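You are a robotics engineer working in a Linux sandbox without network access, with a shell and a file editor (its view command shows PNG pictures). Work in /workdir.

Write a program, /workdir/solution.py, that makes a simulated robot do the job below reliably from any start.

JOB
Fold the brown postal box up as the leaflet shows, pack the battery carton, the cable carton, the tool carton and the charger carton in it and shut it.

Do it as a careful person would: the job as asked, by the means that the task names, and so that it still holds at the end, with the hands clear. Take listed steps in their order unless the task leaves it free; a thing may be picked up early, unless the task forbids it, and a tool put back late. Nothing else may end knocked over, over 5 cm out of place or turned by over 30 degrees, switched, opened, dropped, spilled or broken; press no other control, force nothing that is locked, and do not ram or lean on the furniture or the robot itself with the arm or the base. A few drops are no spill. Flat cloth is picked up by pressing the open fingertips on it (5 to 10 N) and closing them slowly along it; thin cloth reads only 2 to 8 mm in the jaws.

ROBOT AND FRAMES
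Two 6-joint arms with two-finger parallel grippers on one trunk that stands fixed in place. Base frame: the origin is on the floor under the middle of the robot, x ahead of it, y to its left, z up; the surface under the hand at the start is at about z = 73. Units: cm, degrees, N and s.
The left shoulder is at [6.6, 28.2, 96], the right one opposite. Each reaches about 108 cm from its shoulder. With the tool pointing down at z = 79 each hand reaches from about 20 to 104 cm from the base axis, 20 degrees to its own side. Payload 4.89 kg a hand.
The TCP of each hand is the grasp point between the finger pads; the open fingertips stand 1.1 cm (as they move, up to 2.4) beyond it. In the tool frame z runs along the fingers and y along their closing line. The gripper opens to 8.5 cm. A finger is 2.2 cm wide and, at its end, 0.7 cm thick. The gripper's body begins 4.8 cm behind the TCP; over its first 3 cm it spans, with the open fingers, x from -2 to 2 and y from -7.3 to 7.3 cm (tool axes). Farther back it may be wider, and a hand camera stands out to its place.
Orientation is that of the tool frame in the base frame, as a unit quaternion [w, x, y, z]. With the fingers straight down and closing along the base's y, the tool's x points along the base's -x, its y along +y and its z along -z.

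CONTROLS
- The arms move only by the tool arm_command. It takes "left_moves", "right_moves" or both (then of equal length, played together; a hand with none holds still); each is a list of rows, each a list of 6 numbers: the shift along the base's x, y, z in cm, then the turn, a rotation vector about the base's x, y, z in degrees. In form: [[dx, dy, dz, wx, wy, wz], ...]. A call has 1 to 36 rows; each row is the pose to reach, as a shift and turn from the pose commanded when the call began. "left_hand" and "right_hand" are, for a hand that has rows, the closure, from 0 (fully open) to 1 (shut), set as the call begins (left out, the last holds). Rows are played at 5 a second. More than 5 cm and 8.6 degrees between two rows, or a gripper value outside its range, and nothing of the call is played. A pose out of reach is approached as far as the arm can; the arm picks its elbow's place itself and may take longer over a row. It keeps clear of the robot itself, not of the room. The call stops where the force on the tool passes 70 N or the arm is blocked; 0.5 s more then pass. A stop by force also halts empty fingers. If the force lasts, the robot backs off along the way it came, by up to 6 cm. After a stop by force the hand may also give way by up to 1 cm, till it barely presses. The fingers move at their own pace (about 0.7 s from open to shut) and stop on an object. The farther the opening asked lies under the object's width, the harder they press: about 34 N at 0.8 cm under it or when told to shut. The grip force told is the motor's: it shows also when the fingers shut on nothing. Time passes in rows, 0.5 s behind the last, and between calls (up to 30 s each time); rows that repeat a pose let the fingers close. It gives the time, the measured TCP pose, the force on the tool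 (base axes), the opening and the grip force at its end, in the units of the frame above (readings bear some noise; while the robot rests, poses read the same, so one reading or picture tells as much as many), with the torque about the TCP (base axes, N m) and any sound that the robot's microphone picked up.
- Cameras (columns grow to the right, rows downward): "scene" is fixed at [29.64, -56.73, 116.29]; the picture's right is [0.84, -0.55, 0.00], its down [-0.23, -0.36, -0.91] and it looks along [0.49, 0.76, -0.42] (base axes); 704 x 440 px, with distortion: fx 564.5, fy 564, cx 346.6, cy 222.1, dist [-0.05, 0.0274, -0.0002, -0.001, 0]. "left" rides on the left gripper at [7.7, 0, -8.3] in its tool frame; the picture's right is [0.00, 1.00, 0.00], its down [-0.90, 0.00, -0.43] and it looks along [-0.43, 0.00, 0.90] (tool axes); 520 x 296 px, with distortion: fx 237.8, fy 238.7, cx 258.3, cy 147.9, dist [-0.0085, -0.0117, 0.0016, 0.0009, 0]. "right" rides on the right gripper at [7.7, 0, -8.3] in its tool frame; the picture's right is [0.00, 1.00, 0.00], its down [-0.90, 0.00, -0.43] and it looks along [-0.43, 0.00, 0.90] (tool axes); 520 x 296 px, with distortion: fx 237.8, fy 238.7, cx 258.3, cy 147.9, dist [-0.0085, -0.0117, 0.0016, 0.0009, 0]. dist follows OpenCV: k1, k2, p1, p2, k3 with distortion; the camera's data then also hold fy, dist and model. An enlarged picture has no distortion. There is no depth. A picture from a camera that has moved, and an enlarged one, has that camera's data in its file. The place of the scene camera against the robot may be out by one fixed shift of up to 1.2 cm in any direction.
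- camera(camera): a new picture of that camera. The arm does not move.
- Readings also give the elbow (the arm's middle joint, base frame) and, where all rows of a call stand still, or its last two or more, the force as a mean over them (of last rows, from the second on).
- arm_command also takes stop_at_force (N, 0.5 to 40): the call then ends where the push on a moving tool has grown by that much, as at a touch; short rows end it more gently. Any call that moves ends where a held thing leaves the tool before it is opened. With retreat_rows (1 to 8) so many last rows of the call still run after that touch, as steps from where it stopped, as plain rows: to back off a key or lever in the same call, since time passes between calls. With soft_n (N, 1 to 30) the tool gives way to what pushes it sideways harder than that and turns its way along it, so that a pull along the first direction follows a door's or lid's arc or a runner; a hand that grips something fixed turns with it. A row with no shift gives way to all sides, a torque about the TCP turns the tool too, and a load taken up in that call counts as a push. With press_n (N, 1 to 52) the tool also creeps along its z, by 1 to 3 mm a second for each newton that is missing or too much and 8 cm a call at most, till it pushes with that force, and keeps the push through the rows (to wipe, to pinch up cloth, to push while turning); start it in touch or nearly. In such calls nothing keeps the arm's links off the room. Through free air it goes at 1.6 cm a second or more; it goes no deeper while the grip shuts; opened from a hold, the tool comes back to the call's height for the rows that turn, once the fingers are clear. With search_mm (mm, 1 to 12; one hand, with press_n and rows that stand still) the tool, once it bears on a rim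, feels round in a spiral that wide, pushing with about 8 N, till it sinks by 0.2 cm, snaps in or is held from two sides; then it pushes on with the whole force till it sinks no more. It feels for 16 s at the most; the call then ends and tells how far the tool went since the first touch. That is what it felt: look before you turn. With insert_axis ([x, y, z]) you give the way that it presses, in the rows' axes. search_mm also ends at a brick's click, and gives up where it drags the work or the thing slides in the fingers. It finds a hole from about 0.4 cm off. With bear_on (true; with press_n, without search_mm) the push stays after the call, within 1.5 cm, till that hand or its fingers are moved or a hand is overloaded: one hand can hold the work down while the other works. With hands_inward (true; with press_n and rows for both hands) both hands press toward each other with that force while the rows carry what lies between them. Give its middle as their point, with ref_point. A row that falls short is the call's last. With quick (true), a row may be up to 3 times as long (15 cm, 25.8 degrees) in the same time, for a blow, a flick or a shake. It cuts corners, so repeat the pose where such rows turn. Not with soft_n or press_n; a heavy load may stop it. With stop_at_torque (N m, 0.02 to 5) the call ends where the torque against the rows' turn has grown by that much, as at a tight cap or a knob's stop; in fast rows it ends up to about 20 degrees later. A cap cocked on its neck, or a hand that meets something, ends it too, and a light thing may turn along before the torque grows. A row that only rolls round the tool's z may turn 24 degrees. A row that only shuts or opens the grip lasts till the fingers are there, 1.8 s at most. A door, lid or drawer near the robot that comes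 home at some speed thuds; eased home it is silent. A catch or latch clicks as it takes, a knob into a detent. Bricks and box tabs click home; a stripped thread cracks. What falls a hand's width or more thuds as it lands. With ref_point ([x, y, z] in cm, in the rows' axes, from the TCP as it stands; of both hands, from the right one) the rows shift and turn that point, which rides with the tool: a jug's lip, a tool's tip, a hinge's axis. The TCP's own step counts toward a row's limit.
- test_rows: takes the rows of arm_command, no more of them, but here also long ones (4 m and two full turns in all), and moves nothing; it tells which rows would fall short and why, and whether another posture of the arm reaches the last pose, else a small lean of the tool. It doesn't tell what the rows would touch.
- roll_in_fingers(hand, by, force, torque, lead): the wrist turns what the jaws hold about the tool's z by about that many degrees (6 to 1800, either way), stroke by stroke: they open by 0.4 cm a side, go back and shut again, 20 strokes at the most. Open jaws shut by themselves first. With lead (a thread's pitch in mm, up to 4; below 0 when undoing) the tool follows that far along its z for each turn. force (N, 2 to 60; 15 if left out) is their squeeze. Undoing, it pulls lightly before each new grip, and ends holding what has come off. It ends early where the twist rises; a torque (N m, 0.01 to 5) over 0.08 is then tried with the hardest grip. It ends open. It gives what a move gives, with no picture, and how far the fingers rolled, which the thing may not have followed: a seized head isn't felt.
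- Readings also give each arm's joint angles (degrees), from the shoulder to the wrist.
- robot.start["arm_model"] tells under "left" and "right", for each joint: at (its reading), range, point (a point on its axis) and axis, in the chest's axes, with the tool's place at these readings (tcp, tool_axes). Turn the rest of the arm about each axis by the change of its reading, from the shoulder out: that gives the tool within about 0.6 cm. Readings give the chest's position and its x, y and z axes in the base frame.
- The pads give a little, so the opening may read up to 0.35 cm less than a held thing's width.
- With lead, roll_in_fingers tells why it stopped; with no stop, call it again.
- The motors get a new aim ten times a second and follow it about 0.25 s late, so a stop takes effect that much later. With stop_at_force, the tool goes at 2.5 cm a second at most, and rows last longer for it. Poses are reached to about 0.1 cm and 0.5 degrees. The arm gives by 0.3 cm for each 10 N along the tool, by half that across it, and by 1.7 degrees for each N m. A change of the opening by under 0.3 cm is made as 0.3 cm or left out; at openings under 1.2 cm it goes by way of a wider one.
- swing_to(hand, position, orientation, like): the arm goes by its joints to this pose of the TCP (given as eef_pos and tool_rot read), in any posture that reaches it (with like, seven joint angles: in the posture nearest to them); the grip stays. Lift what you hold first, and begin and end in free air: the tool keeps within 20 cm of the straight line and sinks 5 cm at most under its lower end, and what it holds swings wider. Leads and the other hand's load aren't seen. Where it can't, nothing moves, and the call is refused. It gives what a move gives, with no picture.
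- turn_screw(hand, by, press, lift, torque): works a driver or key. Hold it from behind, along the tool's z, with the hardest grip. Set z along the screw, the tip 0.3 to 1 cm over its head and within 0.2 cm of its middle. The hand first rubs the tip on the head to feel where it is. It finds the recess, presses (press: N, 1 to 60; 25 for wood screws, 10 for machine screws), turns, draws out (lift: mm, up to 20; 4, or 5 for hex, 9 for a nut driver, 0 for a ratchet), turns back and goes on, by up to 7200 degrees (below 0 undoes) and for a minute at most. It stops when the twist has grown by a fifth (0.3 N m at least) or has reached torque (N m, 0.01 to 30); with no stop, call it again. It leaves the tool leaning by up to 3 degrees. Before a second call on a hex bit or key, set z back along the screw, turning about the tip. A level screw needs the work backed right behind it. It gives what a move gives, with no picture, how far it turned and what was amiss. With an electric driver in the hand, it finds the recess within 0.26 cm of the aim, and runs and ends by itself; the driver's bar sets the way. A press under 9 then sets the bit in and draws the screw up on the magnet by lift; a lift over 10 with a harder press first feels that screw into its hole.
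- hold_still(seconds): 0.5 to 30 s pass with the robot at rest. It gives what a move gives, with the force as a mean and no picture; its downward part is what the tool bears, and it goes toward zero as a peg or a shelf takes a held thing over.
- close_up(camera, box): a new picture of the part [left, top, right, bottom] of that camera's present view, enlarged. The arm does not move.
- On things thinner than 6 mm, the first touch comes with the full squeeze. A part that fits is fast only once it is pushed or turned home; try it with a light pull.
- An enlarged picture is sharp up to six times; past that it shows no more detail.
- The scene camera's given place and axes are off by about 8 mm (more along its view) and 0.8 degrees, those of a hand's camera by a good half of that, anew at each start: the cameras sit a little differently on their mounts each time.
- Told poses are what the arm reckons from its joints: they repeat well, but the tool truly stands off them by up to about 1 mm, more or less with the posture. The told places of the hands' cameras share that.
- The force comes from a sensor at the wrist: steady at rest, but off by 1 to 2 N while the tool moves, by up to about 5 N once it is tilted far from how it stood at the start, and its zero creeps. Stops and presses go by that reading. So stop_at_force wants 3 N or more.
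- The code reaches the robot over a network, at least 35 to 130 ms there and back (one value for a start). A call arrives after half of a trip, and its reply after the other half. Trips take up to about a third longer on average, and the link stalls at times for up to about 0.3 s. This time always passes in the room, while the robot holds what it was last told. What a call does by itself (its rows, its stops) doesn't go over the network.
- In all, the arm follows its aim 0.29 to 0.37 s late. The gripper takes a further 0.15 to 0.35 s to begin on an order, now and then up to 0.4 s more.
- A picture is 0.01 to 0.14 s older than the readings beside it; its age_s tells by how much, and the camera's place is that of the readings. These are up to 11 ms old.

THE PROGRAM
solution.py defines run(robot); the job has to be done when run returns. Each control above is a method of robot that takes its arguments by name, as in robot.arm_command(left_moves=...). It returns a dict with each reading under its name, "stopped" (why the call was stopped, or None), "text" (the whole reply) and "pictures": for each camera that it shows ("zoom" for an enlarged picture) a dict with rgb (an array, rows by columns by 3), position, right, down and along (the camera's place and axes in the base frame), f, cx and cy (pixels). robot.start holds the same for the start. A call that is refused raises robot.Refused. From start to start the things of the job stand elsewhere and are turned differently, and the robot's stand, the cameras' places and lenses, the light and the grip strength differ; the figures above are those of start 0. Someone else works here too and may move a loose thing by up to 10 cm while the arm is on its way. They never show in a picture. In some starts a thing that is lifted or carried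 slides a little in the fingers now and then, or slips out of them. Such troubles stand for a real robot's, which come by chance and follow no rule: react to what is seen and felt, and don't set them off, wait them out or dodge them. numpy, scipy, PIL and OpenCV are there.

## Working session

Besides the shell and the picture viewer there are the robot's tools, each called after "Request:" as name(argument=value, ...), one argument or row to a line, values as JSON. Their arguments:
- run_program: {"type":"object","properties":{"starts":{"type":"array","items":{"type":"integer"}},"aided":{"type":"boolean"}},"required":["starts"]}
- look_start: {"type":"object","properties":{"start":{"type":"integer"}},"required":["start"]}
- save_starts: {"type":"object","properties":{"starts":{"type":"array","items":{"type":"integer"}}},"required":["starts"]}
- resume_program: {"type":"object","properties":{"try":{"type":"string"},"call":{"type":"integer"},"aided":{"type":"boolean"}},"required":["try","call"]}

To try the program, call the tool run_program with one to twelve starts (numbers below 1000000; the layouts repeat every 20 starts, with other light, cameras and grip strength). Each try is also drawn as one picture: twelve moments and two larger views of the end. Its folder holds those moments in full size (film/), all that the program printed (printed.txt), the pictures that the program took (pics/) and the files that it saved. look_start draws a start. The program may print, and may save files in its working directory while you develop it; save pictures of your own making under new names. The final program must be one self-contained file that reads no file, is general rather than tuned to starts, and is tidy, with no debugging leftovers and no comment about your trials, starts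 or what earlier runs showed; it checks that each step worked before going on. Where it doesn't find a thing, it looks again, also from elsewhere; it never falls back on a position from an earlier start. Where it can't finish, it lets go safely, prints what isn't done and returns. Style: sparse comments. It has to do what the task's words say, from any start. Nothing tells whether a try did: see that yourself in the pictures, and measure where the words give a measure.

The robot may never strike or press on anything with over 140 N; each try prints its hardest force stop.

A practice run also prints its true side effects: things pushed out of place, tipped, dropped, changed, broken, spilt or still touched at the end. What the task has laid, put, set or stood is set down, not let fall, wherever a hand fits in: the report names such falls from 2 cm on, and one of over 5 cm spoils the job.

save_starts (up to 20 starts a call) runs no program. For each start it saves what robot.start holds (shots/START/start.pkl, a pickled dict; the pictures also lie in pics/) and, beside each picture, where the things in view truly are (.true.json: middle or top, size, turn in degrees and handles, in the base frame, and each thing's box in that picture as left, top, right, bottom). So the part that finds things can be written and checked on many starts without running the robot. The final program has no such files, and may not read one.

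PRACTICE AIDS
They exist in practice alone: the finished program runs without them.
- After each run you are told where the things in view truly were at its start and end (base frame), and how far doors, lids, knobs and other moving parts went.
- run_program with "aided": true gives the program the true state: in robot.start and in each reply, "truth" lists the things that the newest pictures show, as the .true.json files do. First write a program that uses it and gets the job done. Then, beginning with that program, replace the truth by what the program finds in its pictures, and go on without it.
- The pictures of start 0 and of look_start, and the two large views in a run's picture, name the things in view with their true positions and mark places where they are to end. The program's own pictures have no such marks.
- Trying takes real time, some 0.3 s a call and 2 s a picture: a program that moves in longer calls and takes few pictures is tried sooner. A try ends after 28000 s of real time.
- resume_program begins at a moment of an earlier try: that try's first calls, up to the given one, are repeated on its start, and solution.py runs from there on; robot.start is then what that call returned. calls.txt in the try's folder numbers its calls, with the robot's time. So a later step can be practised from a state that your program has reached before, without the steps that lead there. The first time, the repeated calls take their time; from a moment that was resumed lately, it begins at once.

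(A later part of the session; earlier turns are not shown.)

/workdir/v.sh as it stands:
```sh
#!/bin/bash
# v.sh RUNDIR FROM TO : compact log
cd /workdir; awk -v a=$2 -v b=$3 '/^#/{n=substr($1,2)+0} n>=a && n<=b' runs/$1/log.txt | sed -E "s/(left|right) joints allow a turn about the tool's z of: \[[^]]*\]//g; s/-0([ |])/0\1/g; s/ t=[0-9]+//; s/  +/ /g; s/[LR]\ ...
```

Request:
resume_program(
  try="039_start17",
  call=208,
  aided=true,
)

```text
start 17: the program ran to its end; ended at 1103 s after 331 calls; force stops 0; side effects: none; picture: runs/041_start17/film.png
truly, at the start (base frame, cm): brown postal box middle [63.1, -13.4, 73.1], turned -4.0 degrees; battery carton middle [51.3, 31.3, 73.8], turned 71.0 degrees; brown postal box inside top [63.1, -13.2, 73.3], turned -4.0 degrees; cable carton middle [65.5, 30.4, 74.0], turned 18.0 degrees; tool carton middle [65.3, -46.3, 73.9], turned -164.0 degrees; charger carton middle [81.2, -35.0, 74.2], turned 138.0 degrees; brown postal box inner wall middle [61.9, -29.5, 73.1], turned to 0.0 degrees (shut 90.0, open 0.0); brown postal box wall top middle [62.1, -26.7, 73.1], turned to -0.0 degrees (shut 90.0, open 0.0); brown postal box front wall middle [62.3, -24.0, 73.1], turned to -0.0 degrees (shut 90.0, open 0.0); brown postal box right front ear middle [73.4, -24.9, 73.1], turned to -0.0 degrees (shut 90.0, open 0.0); brown postal box left lid wing middle [54.5, 8.4, 73.1], turned to 0.0 degrees (shut 90.0, open 0.0); brown postal box lid flap middle [65.2, 16.9, 73.1], turned to 0.0 degrees (shut 90.0, open 0.0); brown postal box lid middle [64.5, 7.3, 73.1], turned to 0.0 degrees (shut 90.0, open 0.0); brown postal box left front ear middle [51.2, -23.3, 73.1], turned to -0.0 degrees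 (shut 90.0, open 0.0); new screen middle [62.5, -59.5, 74.0], turned -90.0 degrees; red pressure pad middle [71.5, -59.5, 74.3], turned -90.0 degrees
truly, at the end (base frame, cm): brown postal box middle [60.2, -13.5, 73.1], turned 4.0 degrees; battery carton middle [56.1, -8.5, 74.1], turned -85.0 degrees; brown postal box inside top [60.2, -13.3, 73.3], turned 4.0 degrees; cable carton middle [64.3, -9.6, 74.3], turned 94.0 degrees; tool carton middle [58.8, -21.3, 79.1], turned 95.0 degrees; charger carton middle [65.6, -18.6, 75.5], turned 91.0 degrees; brown postal box wall top middle [60.7, -21.3, 78.0], turned to 92.7 degrees (shut 90.0, open 0.0); brown postal box front wall middle [60.8, -21.7, 75.6], turned to 89.4 degrees (shut 90.0, open 0.0); brown postal box inner wall middle [60.7, -21.0, 75.6], turned to 86.5 degrees (shut 90.0, open 0.0); brown postal box right side middle [68.8, -12.9, 75.6], turned to 89.6 degrees (shut 90.0, open 0.0)
truly, parts that move: brown postal box inner wall turns from 90 (shut) to 0 (open) degrees: 0 at the start, 0 to 86.5 on the way, 86.5 at the end; brown postal box wall top turns from 90 (shut) to 0 (open) degrees: -0 at the start, -0 to 93.2 on the way, 92.7 at the end; brown postal box front wall turns from 90 (shut) to 0 (open) degrees: -0 at the start, -0 to 89.5 on the way, 89.4 at the end; brown postal box right front ear turns from 90 (shut) to 0 (open) degrees: -0 at the start, -0 to 89.6 on the way, 89.6 at the end; brown postal box left lid wing turns from 90 (shut) to 0 (open) degrees: 0 at the start, 0 to 0.1 on the way, 0.1 at the end; brown postal box lid flap turns from 90 (shut) to 0 (open) degrees: 0 at the start, 0 to 0 on the way, 0 at the end; brown postal box lid turns from 90 (shut) to 0 (open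) degrees: 0 at the start, -0.6 to 0.5 on the way, -0 at the end; brown postal box left front ear turns from 90 (shut) to 0 (open) degrees: -0 at the start, -0 to 89.6 on the way, 89.6 at the end
```

```bash
cd /workdir && ./v.sh 041_start17 0 999 125 | grep -E "DROP|CRASH|Error|drag:.*(\[|stopped)" | sed 's/stopped in.*/stop/' | head -40
```

```text
DROP battery carton -4.5 8.6 [-3.45 13.18 1.2 ] -98.0 180
DROP battery carton -3.8 5 [-3.58 4.98 1.1 ] -86.0 180
DROP failed the box is not in sight
DROP cable carton 5 7.3 [4.86 6.07 2.4 ] -85.0 90
#274 seek.look_down.drag: cabl[64.6 -7.2 75.4 -88 tilt90] L(0 1 1|0.0)  stop
#275 seek.look_down.drag: cabl[64.6 -7.2 75.4 -90 tilt90] L(1 1 0|0.0) 
#280 seek.look_down.drag: cabl[64.6 -7.2 75.4 -96 tilt90] L(0 1 2|0.0)  stop
#281 seek.look_down.drag: cabl[64.6 -7.2 75.4 -86 tilt90] L(0 1 0|0.0) 
#286 seek.look_down.drag: cabl[64.6 -7.2 75.4 -91 tilt90] L(0 1 1|0.0)  stop
#287 seek.look_down.drag: cabl[64.6 -7.2 75.4 -86 tilt90] L(0 1 0|0.0) 
#295 seek.look_down.drag: cabl[64.6 -7.2 75.4 -89 tilt90]  R(-1 0 1|0.0) stop
#296 seek.look_down.drag: cabl[64.6 -7.1 75.4 -78 tilt90]  R(0 0 1|0.0)
#301 seek.look_down.drag: cabl[64.6 -7.1 75.4 -95 tilt90]  R(0 0 2|0.0) stop
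#302 seek.look_down.drag: cabl[64.2 -9.2 74.3 78 tilt180]  R(0 0 0|0.0)
DROP ok cable carton
DROP tool carton 0 -10.5 [ 0.1 -10.54 0.9 ] -87.0 0
#340 put.pick.drag:  R(0 0 1|0.0) stop
#341 put.pick.drag: tool[61.3 -26.9 73.9 -82]  R(0 1 3|0.0)
DROP tool carton -2 -8.6 [ -2.05 -12.49 0.9 ] 95.0 180
#363 put.pick.drag:  R(0 0 1|0.0) stop
#364 put.pick.drag: tool[59.2 -29.3 73.9 97 tilt180]  R(0 2 3|0.0)
DROP tool carton -2 -7.8 [-1.82 -7.8 6.1 ] 94.0 178
DROP failed the tool carton is not in sight
DROP charger carton 6 -11 [ 6.08 -10.86 1.2 ] 96.0 0
#436 put.pick.drag:  R(0 0 1|0.0) stop
#437 put.pick.drag: char[67.3 -26.0 74.2 97]  R(0 1 3|0.0)
DROP charger carton 6 -8.8 [ 6.12 -13.06 1.2 ] -86.0 180
DROP charger carton 5 -7 [ 5.05 -5.57 2.5 ] 79.0 90
#466 seek.look_down.drag: char[65.6 -18.7 75.5 83 tilt90]  R(0 0 1|0.0) stop
#467 seek.look_down.drag: char[65.6 -18.7 75.5 91 tilt90]  R(0 0 1|0.0)
#472 seek.look_down.drag: char[65.6 -18.7 75.5 82 tilt90]  R(0 0 1|0.0) stop
#473 seek.look_down.drag: char[65.6 -18.7 75.5 91 tilt90]  R(0 0 1|0.0)
#478 seek.look_down.drag:  R(0 0 1|0.0) stop
#479 seek.look_down.drag: char[65.6 -18.7 75.5 89 tilt90]  R(0 0 0|0.0)
#487 seek.look_down.drag:  R(0 0 1|0.0) stop
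#488 seek.look_down.drag: char[65.6 -18.7 75.5 92 tilt90]  R(0 -1 1|0.0)
#493 seek.look_down.drag: char[65.6 -18.7 75.5 90 tilt90]  R(0 0 1|0.0) stop
#499 seek.look_down.drag:  R(0 0 1|0.0) stop
#500 seek.look_down.drag: char[65.6 -18.6 75.5 77 tilt90]  R(0 0 1|0.0)
#517 seek.look_down.drag: char[65.6 -18.6 75.5 89 tilt90]  R(0 0 1|0.0) stop
```

```bash
cd /workdir && wc -l src/*.py && cat src/e_pack.py
```

```text
  262 src/a_core.py
  197 src/b_sight.py
  153 src/c_things.py
  201 src/d_bench.py
  181 src/e_pack.py
  244 src/f_fold.py
  178 src/g_lid.py
 1416 total


OVER_RIM, OVER_TABLE = 6.3, 3.2
ON_LID = 23 * V


class Packer(Bench):
    """Handles the cartons."""

    def drag(self, hand, carton, place):
        """A fingertip on its top draws a carton off the nearest wall, or tips it flat if it stands on edge."""
        base = self.box.to_local(place.origin)
        across = U if abs(base[0]) > abs(base[1]) else V
        way = across * np.sign(base @ across) * np.sign(abs(base @ across) - 8.2)
        top, moves = base + carton.height * Z, [0 * way, 3.5 * way]
        if carton.height > carton.width:
            thin = place.axes[:, 1] @ self.box.axes
            way = thin * np.sign(thin @ way)
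            top += (carton.width / 2 + 0.2) * way
            lever = carton.height * Z - 0.5 * way
            moves = [turn(np.cross(Z, way), a) @ lever - lever for a in steps(0, 50, 10)]
        flank = np.cross(way, Z)
        touch = tips_at(*top, tool_axes(-Z, flank * np.sign(flank @ (0.2 * V - U))))
        self.travel({hand: shifted(touch, 3 * Z)}, {hand: 0})
        if self.move({hand: [shifted(touch, -0.6 * Z)]}, step=0.25, guard=4):
            self.move({hand: [shifted(self.aim(hand), move - 0.1 * Z) for move in moves]}, step=0.5, guard=12)
        self.move({hand: [at_height(self.aim(hand), 12)]})

    def look_down(self, hand, carton):
        """Looks for the carton round its last place, and tips it flat if it has fallen on edge."""
        near = self.places[carton]
        hover = self.before_leaflet(at_height((self.box.to_local(near.origin), DOWN), 17), 1)
        for _ in range(3):
            self.travel({hand: hover, self.other(hand): self.aside(self.other(hand))}, {hand: OPEN}, 17)
            picture = self.eyes.picture(hand)
            if self.spot(carton, [picture], near, 14):
                return True
            score, place, standing = max(((*shape.find(picture, near, 8, ignore=self.leaflet.covers(picture)), shape)
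                                          for shape in carton.on_edge()), key=lambda found: found[0])
            if carton not in self.fallen or score < CARTON_SEEN:
                break
            self.drag(hand, standing, place)
        return False

    def seek(self, carton, hand=None):
        """Looks at the carton from close by; if it isn't there, for it from farther off."""
        for attempt in range(3):
            if attempt == 1:
                self.spot(carton, self.pair(AHEAD.origin, 27, 55))
            elif attempt == 2:
                self.spot(carton, self.pair(AHEAD.origin + 8 * U, 38, 48) + self.closer_pairs(self.box))
            if carton in self.places and self.look_down(hand or self.nearer_hand(self.places[carton].origin), carton):
                return self.places[carton]
            hand = None
        raise Failed(f"the {carton.name} is not in sight")

    def best_grasp(self, carton, opening):
        """Of the two grasps across the carton, the one with room and with the camera toward the free table."""
        place, spheres = self.places[carton], hand_spheres(opening)
        base, lengthwise = self.box.to_local(place.origin), place.axes[:, 0] @ self.box.axes

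        def merit(pose):
            room = self.leaflet.clearance(self.box.to_world(pose[0] + spheres[:, :3] @ pose[1].T)) - spheres[:, 3]
            return min(room.min(), 1.0) + pose[1][:, 0] @ unit(-40 * U - base)

        return max((carton.grasp(base, side * lengthwise) for side in (1, -1)), key=merit)

    def pick(self, hand, carton):
        opening = carton.width + (0.9 if self.places[carton].origin[2] > TABLE_Z else 1.6)
        above = shifted(self.best_grasp(carton, opening), OVER_RIM * Z)
        self.travel({hand: above, self.other(hand): self.aside(self.other(hand))}, {hand: opening}, 12)
        if not self.spot(carton, [self.eyes.picture(hand)], self.places[carton], 1.5):
            return False
        place = self.places[carton]
        lengthwise = place.axes[:, 0] @ self.box.axes
        grasp = carton.grasp(self.box.to_local(place.origin), lengthwise * np.sign(lengthwise @ above[1][:, 0]))
        blocked = self.move({hand: [shifted(grasp, 5 * Z), grasp]}, step=0.5, guard=6)
        if not blocked:
            if abs(self.grip(hand, carton.width - 1.2) - carton.width + 0.1) < 0.5:
                return True
            self.grip(hand, max(opening, self.arms.width(hand) + 0.5))
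        self.move({hand: [shifted(grasp, OVER_RIM * Z)]})
        if blocked and self.spot(carton, [self.eyes.picture(hand)], place, 1):
            self.drag(hand, carton, place)
        return False

    def offset_in_hand(self, hand, carton):
        """How far the carton has slid in the fingers, in the box's axes."""
        position, axes = self.arms.pose(hand)
        base = position - carton.grasp(np.zeros(3))[0][2] * Z
        picture, yaw = self.eyes.picture(hand), np.degrees(np.arctan2(axes[1, 0], axes[0, 0]))
        scores, places = zip(*(carton.find(picture, Frame(*base[:2], yaw, z=base[2] - sunk), 2.5, 0)
                               for sunk in steps(-0.6, 1.2, 0.3)))
        middle = np.average([place.origin for place in places], 0, np.exp(20 * np.array(scores)))
        offset = (middle - base) @ self.box.axes * [1, 0, 1]
        return offset * (abs(offset) > 0.45) * (max(scores) > CARTON_SEEN)

    def carry(self, hand, carton, goal, height):
        self.travel({hand: goal}, height=height, step=3, carrying=True)
        if self.arms.width(hand) < carton.width - 0.7:
            raise Slipped("the fingers are empty")

    def lower(self, hand, pose):
        """Lowers the load until it stands; tells how far above the pose that is."""
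        self.move({hand: [pose]}, step=0.5, guard=6, carrying=True)
        return self.pose(hand)[0][2] - pose[0][2]

    def release(self, hand, carton):
        self.grip(hand, carton.width + 0.45)
        self.move({hand: [at_height(self.aim(hand), 12)]}, step=2)

    def deliver(self, hand, carton, spot):
        start = self.aim(hand)
        gate = at_height((start[0] * min(1, 15.5 / abs(start[0]).max()), DOWN), start[0][2] + OVER_TABLE)
        if abs(start[0]).max() > 17:
            self.carry(hand, carton, gate, gate[0][2])
        above = shifted(carton.grasp(spot), OVER_RIM * Z)
        dodge = np.zeros(3)
        for attempt in range(4):
            self.carry(hand, carton, above, above[0][2])
            box = self.eyes.box([self.eyes.picture(self.other(hand))], self.box, self.angles, ())[0]
            if apart(box, self.box, PANELS["bottom"].outline) > 0.6:
                self.box = box
            goal = shifted(carton.grasp(spot), dodge - self.offset_in_hand(hand, carton) * [1, 1, 0.5])
            self.carry(hand, carton, shifted(goal, OVER_RIM * Z), 0)
            short = self.lower(hand, goal)
            on_rim = short > 3.2
            if short < 1.35 or (attempt > 1 and not on_rim):
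                return
            dodge += np.sign(spot[0]) * (-0.4 if on_rim else 0.25) * U
        raise Failed(f"the {carton.name} does not go into the box")

    def put(self, carton, spot, slack=0.5):
        """Brings the carton to a spot in the box frame and sees that it lies there."""
        hand = None
        for attempt in range(8):
            place = self.seek(carton, hand)
            corners = self.box.to_local(place.to_world(carton.outline))
            off = (abs(corners - spot) - abs(carton.outline))[:, :2].max()
            if carton not in self.fallen and off < slack + 0.07 * attempt:
                return
            if attempt > 4 and abs(corners).max() < 8.5:
                return
            hand = self.nearer_hand(place.origin)
            if not self.pick(hand, carton):
                continue
            taken_at = self.arms.aim[hand]
            self.fallen.discard(carton)
            try:
                self.deliver(hand, carton, spot)
            except Slipped:
                self.fallen.add(carton)
            except Failed:
                back = self.box.local_pose(taken_at)
                self.carry(hand, carton, shifted(back, OVER_RIM * Z), CLEAR + 1)
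                self.lower(hand, back)
                raise
            finally:
                self.places[carton] = Frame(*self.arms.pose(hand)[0][:2], 0, z=TABLE_Z + CARD)
                self.release(hand, carton)
        raise Failed(f"the {carton.name} does not get to its place")

    def room(self, carton, frames, outlines):
        """The gap between the carton and some outlines that lie in any of these frames."""
        points = self.places[carton].to_world(along_outline(carton.outline)[0])
        points = np.concatenate([frame.to_local(points)[:, :2] for frame in frames]).tolist()
        contours = [np.float32(outline[:, :2]) for outline in outlines]
        return min(-cv2.pointPolygonTest(contour, point, True) for contour in contours for point in points)

    def make_room(self, outlines, frames=None):
        """Cartons that are in the way wait on the flat lid."""
        for carton in list(self.places):
            if self.room(carton, frames or [self.box], outlines) < 0.1 and self.places[carton].origin[2] == TABLE_Z:
                self.put(carton, carton.slot + ON_LID)

    def pack(self):
        self.step_aside(self.rear)
        self.look(self.front, 3)
        for slack in (0.5, 0.85):
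            for carton in CARTONS:
                self.put(carton, carton.slot, slack)
```

```bash
cd /workdir && cat src/d_bench.py && cat build.sh v.sh
```

```text
CLEAR = 9.0
GIVE = 0.04
DOWN = tool_axes(-Z, -U)
ARM_BASES = {"left": np.array([6.0, 42.0, 96.0]), "right": np.array([6.0, -42.0, 96.0])}
AHEAD = Frame(60, 0, 0)
CLOSER_VIEWS = ((19, 42, 70), (19, 34, 0), (19, 38, -70))
CARTON_SEEN = 0.53


def spare_reach(hand, pose):
    """How much farther the arm could stretch at this pose."""
    wrist = pose[0] - 24.2 * pose[1][:, 2] - ARM_BASES[hand]
    return 80.5 - np.hypot(np.sqrt(wrist[0] ** 2 + wrist[1] ** 2 - 13.3 ** 2) - 10, wrist[2])


def within_reach(hand, pose):
    short = max(0.5 - spare_reach(hand, pose), 0)
    return shifted(pose, 1.1 * short * unit((ARM_BASES[hand] - pose[0]) * [1, 1, 0]))


def view_pose(hand, target, height, camera_side):
    """Pose from which the hand camera sees a point past the fingers, as steeply as the reach allows."""
    for slant in range(0, 40, 4):
        axes = leaning(-camera_side, 17 - slant, camera_side)
        pose = target + height * (cos(slant) * Z + sin(slant) * camera_side) - axes @ [7.7, 0, -8.3], axes
        if spare_reach(hand, pose) > 1.5:
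            break
    return pose


def apart(a, b, outline):
    """The farthest that a point of the outline moves from one frame to the other."""
    return np.linalg.norm(a.to_world(outline) - b.to_world(outline), axis=1).max()


class Bench:
    """Moves and looks in the box frame. `front` and `rear` are the hands at those ends."""

    def __init__(self, robot):
        self.arms = Arms(robot)
        self.eyes = Eyes(self.arms)
        self.box, self.angles = AHEAD, {}
        self.rear, self.front = HANDS
        self.leaflet, self.places, self.fallen = None, {}, set()

    def other(self, hand):
        return self.front if hand == self.rear else self.rear

    def end(self, hand):
        return V if hand == self.rear else -V

    def nearer_hand(self, point):
        return min(HANDS, key=lambda hand: np.linalg.norm(point - ARM_BASES[hand]))

    def aim(self, hand):
        return self.box.local_pose(self.arms.aim[hand])

    def pose(self, hand):
        return self.box.local_pose(self.arms.pose(hand))

    def force(self, hand):
        return self.arms.force(hand) @ self.box.axes

    def move(self, paths, widths=None, **how):
        return self.arms.move({hand: [self.box.world_pose(pose) for pose in path] for hand, path in paths.items()},
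                              widths, **how)

    def grip(self, hand, width):
        self.move({hand: [self.aim(hand)]}, {hand: width}, rest=1)
        return self.arms.width(hand)

    def before_leaflet(self, pose, gap):
        """The pose, drawn back to stand at least `gap` in front of the leaflet's foot."""
        if self.leaflet is None:
            return pose
        excess = max(self.leaflet.to_local(self.box.to_world(pose[0]))[0] + gap, 0)
        return shifted(pose, -excess * self.leaflet.axes[:, 0] @ self.box.axes)

    def travel(self, goals, widths=None, height=CLEAR, **how):
        """Up, across in front of the leaflet and down to each goal, which lies in free air."""
        paths = {}
        for hand, goal in goals.items():
            start, end = (at_height(pose, max(height, pose[0][2])) for pose in (self.aim(hand), goal))
            way = [start, self.before_leaflet(start, 7), self.before_leaflet(end, 7), end]
            paths[hand] = [within_reach(hand, self.box.world_pose(pose)) for pose in way] + [self.box.world_pose(goal)]
        self.arms.move(paths, widths, rest=2, **how)
        for hand in goals:
            self.arms.settle(hand)

    def sink(self, hand, pose):
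        if self.move({hand: [pose]}, step=0.5, rest=2, guard=6):
            raise Failed("something is in the hand's way")
        self.arms.settle(hand)

    def aside(self, hand):
        return tips_at(-6, 7 + 33 * self.end(hand)[1], 20, DOWN)

    def step_aside(self, *hands):
        self.travel({hand: self.aside(hand) for hand in hands}, height=14)

    def press(self, hand, pose, newtons):
        """Presses straight down from a touch pose, correcting for the give of the arm."""
        self.move({hand: [pose, shifted(pose, -newtons * GIVE * (Z + 0.3 * U))]}, step=0.8, rest=1)
        for _ in range(4):
            missing = newtons * Z - self.force(hand)
            if np.linalg.norm(missing) < 2 + 0.07 * newtons:
                break
            self.move({hand: [shifted(self.aim(hand), -GIVE * (missing + 0.3 * missing[2] * U))]}, rest=1)

    def hold(self, hand, v, lean, newtons, look_v, width=3.5):
        """Holds the blank down on its middle line with two fingertips while the other hand looks on."""
        other = self.other(hand)
        pose = tips_at(0, v, CARD, leaning(self.end(hand), lean, self.end(hand)), width)
        self.travel({hand: shifted(pose, 6 * Z), other: self.aside(other)}, {hand: width}, 12)
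        self.look(other, look_v)
        self.sink(hand, shifted(pose, 0.8 * Z))
        self.press(hand, pose, newtons)
        self.look(other, look_v)

    def let_go(self, hand):
        touch = self.pose(hand)
        self.move({hand: [touch, shifted(touch, Z)]}, {hand: self.arms.width(hand) + 0.8}, step=0.8)

    def withdraw(self):
        for hand in HANDS:
            self.move({hand: [self.pose(hand)]})
            self.grip(hand, self.arms.width(hand) + 1.5)
        self.travel({hand: at_height(self.aside(hand), 29) for hand in HANDS}, height=25, step=3)

    def view(self, hand, point, height):
        pose = view_pose(hand, self.box.to_world(point), height, -self.box.axes[:, 0])
        self.travel({hand: self.box.local_pose(pose)}, {hand: OPEN}, 14)
        return self.eyes.picture(hand)

    def look(self, hand, v, loose=(), u=-1, height=34):
        """Measures the box's place and its loose panels from above."""
        before = self.box
        self.box, self.angles = self.eyes.box([self.view(hand, [u, v, 0], height)], before, self.angles, loose)
        if apart(before, self.box, PANELS["bottom"].outline) > 2:
            raise Failed("the box has moved")

    def pair(self, centre, spread, height, yaw=0):
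        """A picture from each hand, taken to either side of a point."""
        poses = {hand: view_pose(hand, centre + side * spread * V, height, turn(Z, yaw) @ -U)
                 for hand, side in zip(HANDS, (1, -1))}
        self.arms.move({hand: [shifted(self.arms.aim[hand], 5 * Z), poses[hand]] for hand in HANDS},
                       dict.fromkeys(HANDS, OPEN), rest=2)
        return [self.eyes.picture(hand) for hand in HANDS]

    def closer_pairs(self, box):
        return [picture for view in CLOSER_VIEWS for picture in self.pair(box.to_world(7 * V), *view)]

    def spot(self, carton, pictures, near=None, span=36):
        """Notes where the carton shows best, and tells whether it shows."""
        best = CARTON_SEEN
        for picture in pictures:
            middle = picture.cast(picture.position + picture.axes[:, 2], TABLE_Z)
            score, place = carton.find(picture, near or Frame(*middle[:2], 0), span, ignore=self.leaflet.covers(picture))
            if score > best:
                u, v, _ = self.box.to_local(place.origin)
                place.origin[2] = TABLE_Z + CARD * (abs(u) < 8.7 and -8.2 < v < 32.4)
                best, self.places[carton] = score, place
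            if best > 0.7:
                break
        return best > CARTON_SEEN

    def survey(self):
        pictures = self.pair(AHEAD.origin, 27, 55)
        box = self.eyes.model.search(pictures, AHEAD, {}, 36, range(-88, 89, 4), (1, -1))
        pictures += self.closer_pairs(box)
        self.box = self.eyes.calibrate(pictures, box)
        self.rear, self.front = HANDS[::self.box.side]
        score, leaflet = Leaflet.find(pictures, self.box.to_world(7 * V) + 20 * U)
        if score < 0.45:
            raise Failed("the leaflet is not in sight")
        self.leaflet = leaflet
        for carton in CARTONS:
            self.spot(carton, pictures)

    def take_stock(self, loose):
        """Finds everything anew after a step went wrong."""
        pictures = self.pair(AHEAD.origin, 27, 55)
        self.box, self.angles = self.eyes.box(pictures, self.box, self.angles, loose)
        for carton in CARTONS:
            self.spot(carton, pictures)

    def attempt(self, name, step, loose):
        """Does a step; when it goes wrong, lets go, looks and begins it again. `loose` are the panels it moves."""
        for number in range(4):
            try:
                if number and self.leaflet:
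                    self.take_stock(loose)
                step()
                return True
            except (Failed, self.arms.robot.Refused) as trouble:
                print(f"Could not {name}: {trouble}")
                with suppress(Failed, self.arms.robot.Refused):
                    self.withdraw()
        return False
#!/bin/bash
# build.sh final | spy [extra files]
cd /workdir; if [ "$1" = final ]; then cat src/[a-y]*.py > solution.py; else shift; cat src/[a-y]*.py dev/spy.py "$@" > solution.py; fi; python3 -m pyflakes solution.py 2>/dev/null; python3 -m py_compile solution.py
#!/bin/bash
# v.sh RUNDIR FROM TO : compact log
cd /workdir; awk -v a=$2 -v b=$3 '/^#/{n=substr($1,2)+0} n>=a && n<=b' runs/$1/log.txt | sed -E "s/(left|right) joints allow a turn about the tool's z of: \[[^]]*\]//g; s/-0([ |])/0\1/g; s/ t=[0-9]+//; s/  +/ /g; s/[LR]\(-?[01] -?[01] -?[012]\|8.5\)//g" | cut -c1-${4:-200}
```

```bash
cd /workdir && cat dev/t21.py; cat runs/041_start17/printed.txt | head -30; grep -n -B12 -A6 "not in sight" runs/041_start17/log.txt | cut -c1-220 | head -60
```

```text
def main(robot):
    J=restore(robot); C=J.carry
    DROPS={'batt':[(-4.5,8.6),(-3.8,5)],'cabl':[(5,7.3)],'tool':[(0,-10.5),(-2,-8.6),(-2,-7.8)],'char':[(6,-11),(6,-8.8),(5,-7)]}
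    def carry(hand,carton,goal,height):
        d=DROPS[carton.name[:4]]
        if d and abs(goal[0][:2]).max()<6:
            u,v=d.pop(0); C(hand,carton,(np.array([u,v,goal[0][2]]),goal[1]),height); J.grip(hand,carton.width+1)
            T=SPY.T[carton.name]; J.move({hand:[at_height(J.aim(hand),16)]}); J.eyes.picture(hand); T=SPY.T[carton.name]
            dbg('DROP',carton.name,u,v,J.box.to_local(T['centre']),T['yaw'],T.get('tilt'))
            raise Slipped('test')
        C(hand,carton,goal,height)
    J.carry=carry
    for c in CARTONS:
        try: J.put(c,c.slot); dbg('DROP ok',c.name)
        except Failed as e: dbg('DROP failed',e); J.withdraw(); J.take_stock(())
27-  FIND seek.look_down.spot batt 0.87 [56.1  -8.57 73.3 ] 4 err [-0.1   0.03  0.05]
28-#236 t=532 put.pick.travel:  L(0 1 0|8.5) R(-0 -0 0|5.7)
29-  FIND put.pick.spot batt 0.87 [56.1  -8.57 73.3 ] 4 err [-0.1   0.03  0.05]
30-#238 t=536 put.pick: LFe=90 L(0 1 -0|8.5) R(-0 -1 0|5.7)
31-#239 t=542 put.pick.grip:  brow[60.2 -13.7 73.1 4] L(0 0 0|8.5) R(-1 -1 3|5.1)
32-#240 t=544 carry.carry.travel: B=-2 brow[60.1 -15.6 79.4 3] batt[56.1 -10.5 80.4 -87 tilt180] L(-0 1 0|8.5) R(-0 -0 -1|5.1)
33-  FIT deliver.box.fit 0.12 [61.4 -13.2 6.5] err [1.27 2.43] 
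34-  FIT deliver.box.fit 0.23 [63.4 -17.6 6.6] err [ 3.3  -1.98] 
35-#242 t=547 carry.carry.travel: Lid=-1 brow[60.1 -13.8 79.4 4] batt[56.1 -8.7 80.4 -86 tilt180] L(-0 1 0|8.5) R(-0 -1 -1|5.1)
36-#243 t=550 put.lower: B=0 Lid=0 brow[60.2 -13.8 73.2 4] batt[56.1 -8.7 74.2 -86 tilt180] L(-0 1 -0|8.5) R(-0 0 -1|5.1)
37-#244 t=552 put.release.grip: LBe=89 L(-0 1 -0|8.5) R(-0 -0 -0|5.3)
38-#245 t=553 put.release:  L(-0 1 -0|8.5) R(-0 -0 -0|5.3)
39:DROP failed the box is not in sight
40-#246 t=554 withdraw:  L(0 1 0|8.5) R(-0 -1 -0|5.3)
41-#247 t=555 withdraw.grip:  L(-0 1 0|8.5) R(-0 -0 -0|5.3)
42-#248 t=556 withdraw:  L(-0 1 0|8.5) R(-1 -0 0|5.3)
43-#249 t=557 withdraw.grip:  L(-0 1 0|8.5) R(0 -0 0|6.8)
44-#250 t=562 withdraw.travel:  L(-0 1 -0|8.5) R(-0 -0 0|6.8)
45-#251 t=565 take_stock.pair:  L(-0 1 1|8.5) R(-1 -0 1|8.5)
--
210-  FIND put.seek.spot tool 0.14 [69.04  9.96 73.  ] 94 err [10.14 31.46 -5.2 ]
211-  FIND put.seek.spot tool 0.28 [ 57.67 -19.46  73.  ] 3 err [-1.23  2.04 -5.2 ]
212-  FIND put.seek.spot tool 0.10 [55.49 -2.57 73.  ] -20 err [-3.41 18.93 -5.2 ]
213-  FIND put.seek.spot tool 0.28 [ 57.96 -20.75  73.  ] 18 err [-0.94  0.75 -5.2 ]
214-  FIND put.seek.spot tool 0.30 [56.38 -9.91 73.  ] 14 err [-2.52 11.59 -5.2 ]
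215-  FIND put.seek.spot tool 0.31 [ 53.61 -57.55  73.  ] -60 err [ -5.29 -36.05  -5.2 ]
216-  FIND put.seek.spot tool 0.21 [55.96 -6.49 73.  ] -1 err [-2.94 15.01 -5.2 ]
217-  FIND put.seek.spot tool 0.54 [ 54.98 -56.39  73.  ] -93 err [ -3.92 -34.89  -5.2 ]
218-#397 t=838 seek.look_down.travel:  L(-0 1 0|8.5) R(-0 -0 0|8.5)
219-  FIND seek.look_down.spot tool 0.27 [ 53.87 -60.31  73.  ] -104 err [ -5.03 -38.81  -5.2 ]
220-  FIND put.seek.look_down tool 0.34 [ 54.65 -60.73  73.  ] -90 err [ -4.25 -39.23  -4.4 ]
221-  FIND put.seek.look_down tool 0.34 [ 52.44 -54.68  73.  ] -30 err [ -6.46 -33.18  -1.9 ]
222:DROP failed the tool carton is not in sight
223-#399 t=840 withdraw:  L(-0 0 0|8.5) R(-0 -0 0|8.5)
224-#400 t=840 withdraw.grip:  L(0 1 0|8.5) R(0 -0 0|8.5)
225-#401 t=841 withdraw:  L(-0 1 1|8.5) R(-0 -0 0|8.5)
226-#402 t=842 withdraw.grip:  L(-0 1 0|8.5) R(-0 -0 0|8.5)
227-#403 t=846 withdraw.travel:  L(-0 1 -0|8.5) R(-0 -0 0|8.5)
228-#404 t=848 take_stock.pair:  L(-1 1 0|8.5) R(-0 0 1|8.5)
--
366-#522 t=1071 look_down.drag.travel:  L(-0 1 0|8.5) R(-0 0 0|0.0)
367-#523 t=1075 seek.look_down.drag:  char[65.6 -18.6 75.5 80 tilt90] L(-0 1 -0|8.5) R(-0 0 1|0.0) stopped in row 15 (right hand): the force on the tool changed by as much as was asked; the commanded pose now lies on th
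368-#524 t=1078 seek.look_down.drag:  char[65.6 -18.6 75.5 87 tilt90] L(0 1 0|8.5) R(0 -0 0|0.0)
369-#525 t=1078 seek.look_down.drag:  L(-0 1 0|8.5) R(-1 -0 -0|0.0)
370-#526 t=1081 seek.look_down.travel:  L(-0 1 -0|8.5) R(-0 0 0|8.5)
371-  FIND seek.look_down.spot char 0.28 [ 66.44 -18.19  73.3 ] 33 err [ 0.84  0.41 -1.  ]
372-  FIND put.seek.look_down char 0.72 [ 65.83 -18.4   73.3 ] 9 err [0.23 0.2  0.  ]
373-  FIND put.seek.look_down char 0.62 [ 65.56 -18.62  73.3 ] 7 err [-0.04 -0.02  0.5 ]
374-#528 t=1084 look_down.drag.travel:  L(-0 1 -0|8.5) R(-1 -0 0|0.0)
375-#529 t=1088 seek.look_down.drag:  char[65.6 -18.6 75.5 89 tilt90] L(-0 1 -0|8.5) R(0 -0 1|0.0) stopped in row 15 (right hand): the force on the tool changed by as much as was asked; the commanded pose now lies on th
376-#530 t=1091 seek.look_down.drag:  char[65.6 -18.6 75.5 91 tilt90] L(-0 1 -0|8.5) R(0 -0 1|0.0)
377-#531 t=1092 seek.look_down.drag:  L(-0 1 -0|8.5) R(-0 -0 -0|0.0)
378:DROP failed the charger carton is not in sight
379-#532 t=1093 withdraw:  L(0 1 -0|8.5) R(-0 -0 0|0.0)
380-#533 t=1094 withdraw.grip:  L(0 1 -0|8.5) R(-0 0 -0|0.0)
381-#534 t=1095 withdraw:  L(-0 1 -0|8.5) R(0 0 -0|0.0)
382-#535 t=1096 withdraw.grip:  L(-0 1 -0|8.5) R(-0 0 -0|1.5)
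383-#536 t=1101 withdraw.travel:  L(-0 1 -1|8.5) R(0 -0 1|1.5)
384-#537 t=1103 take_stock.pair:  L(0 1 1|8.5) R(0 0 1|8.5)
```

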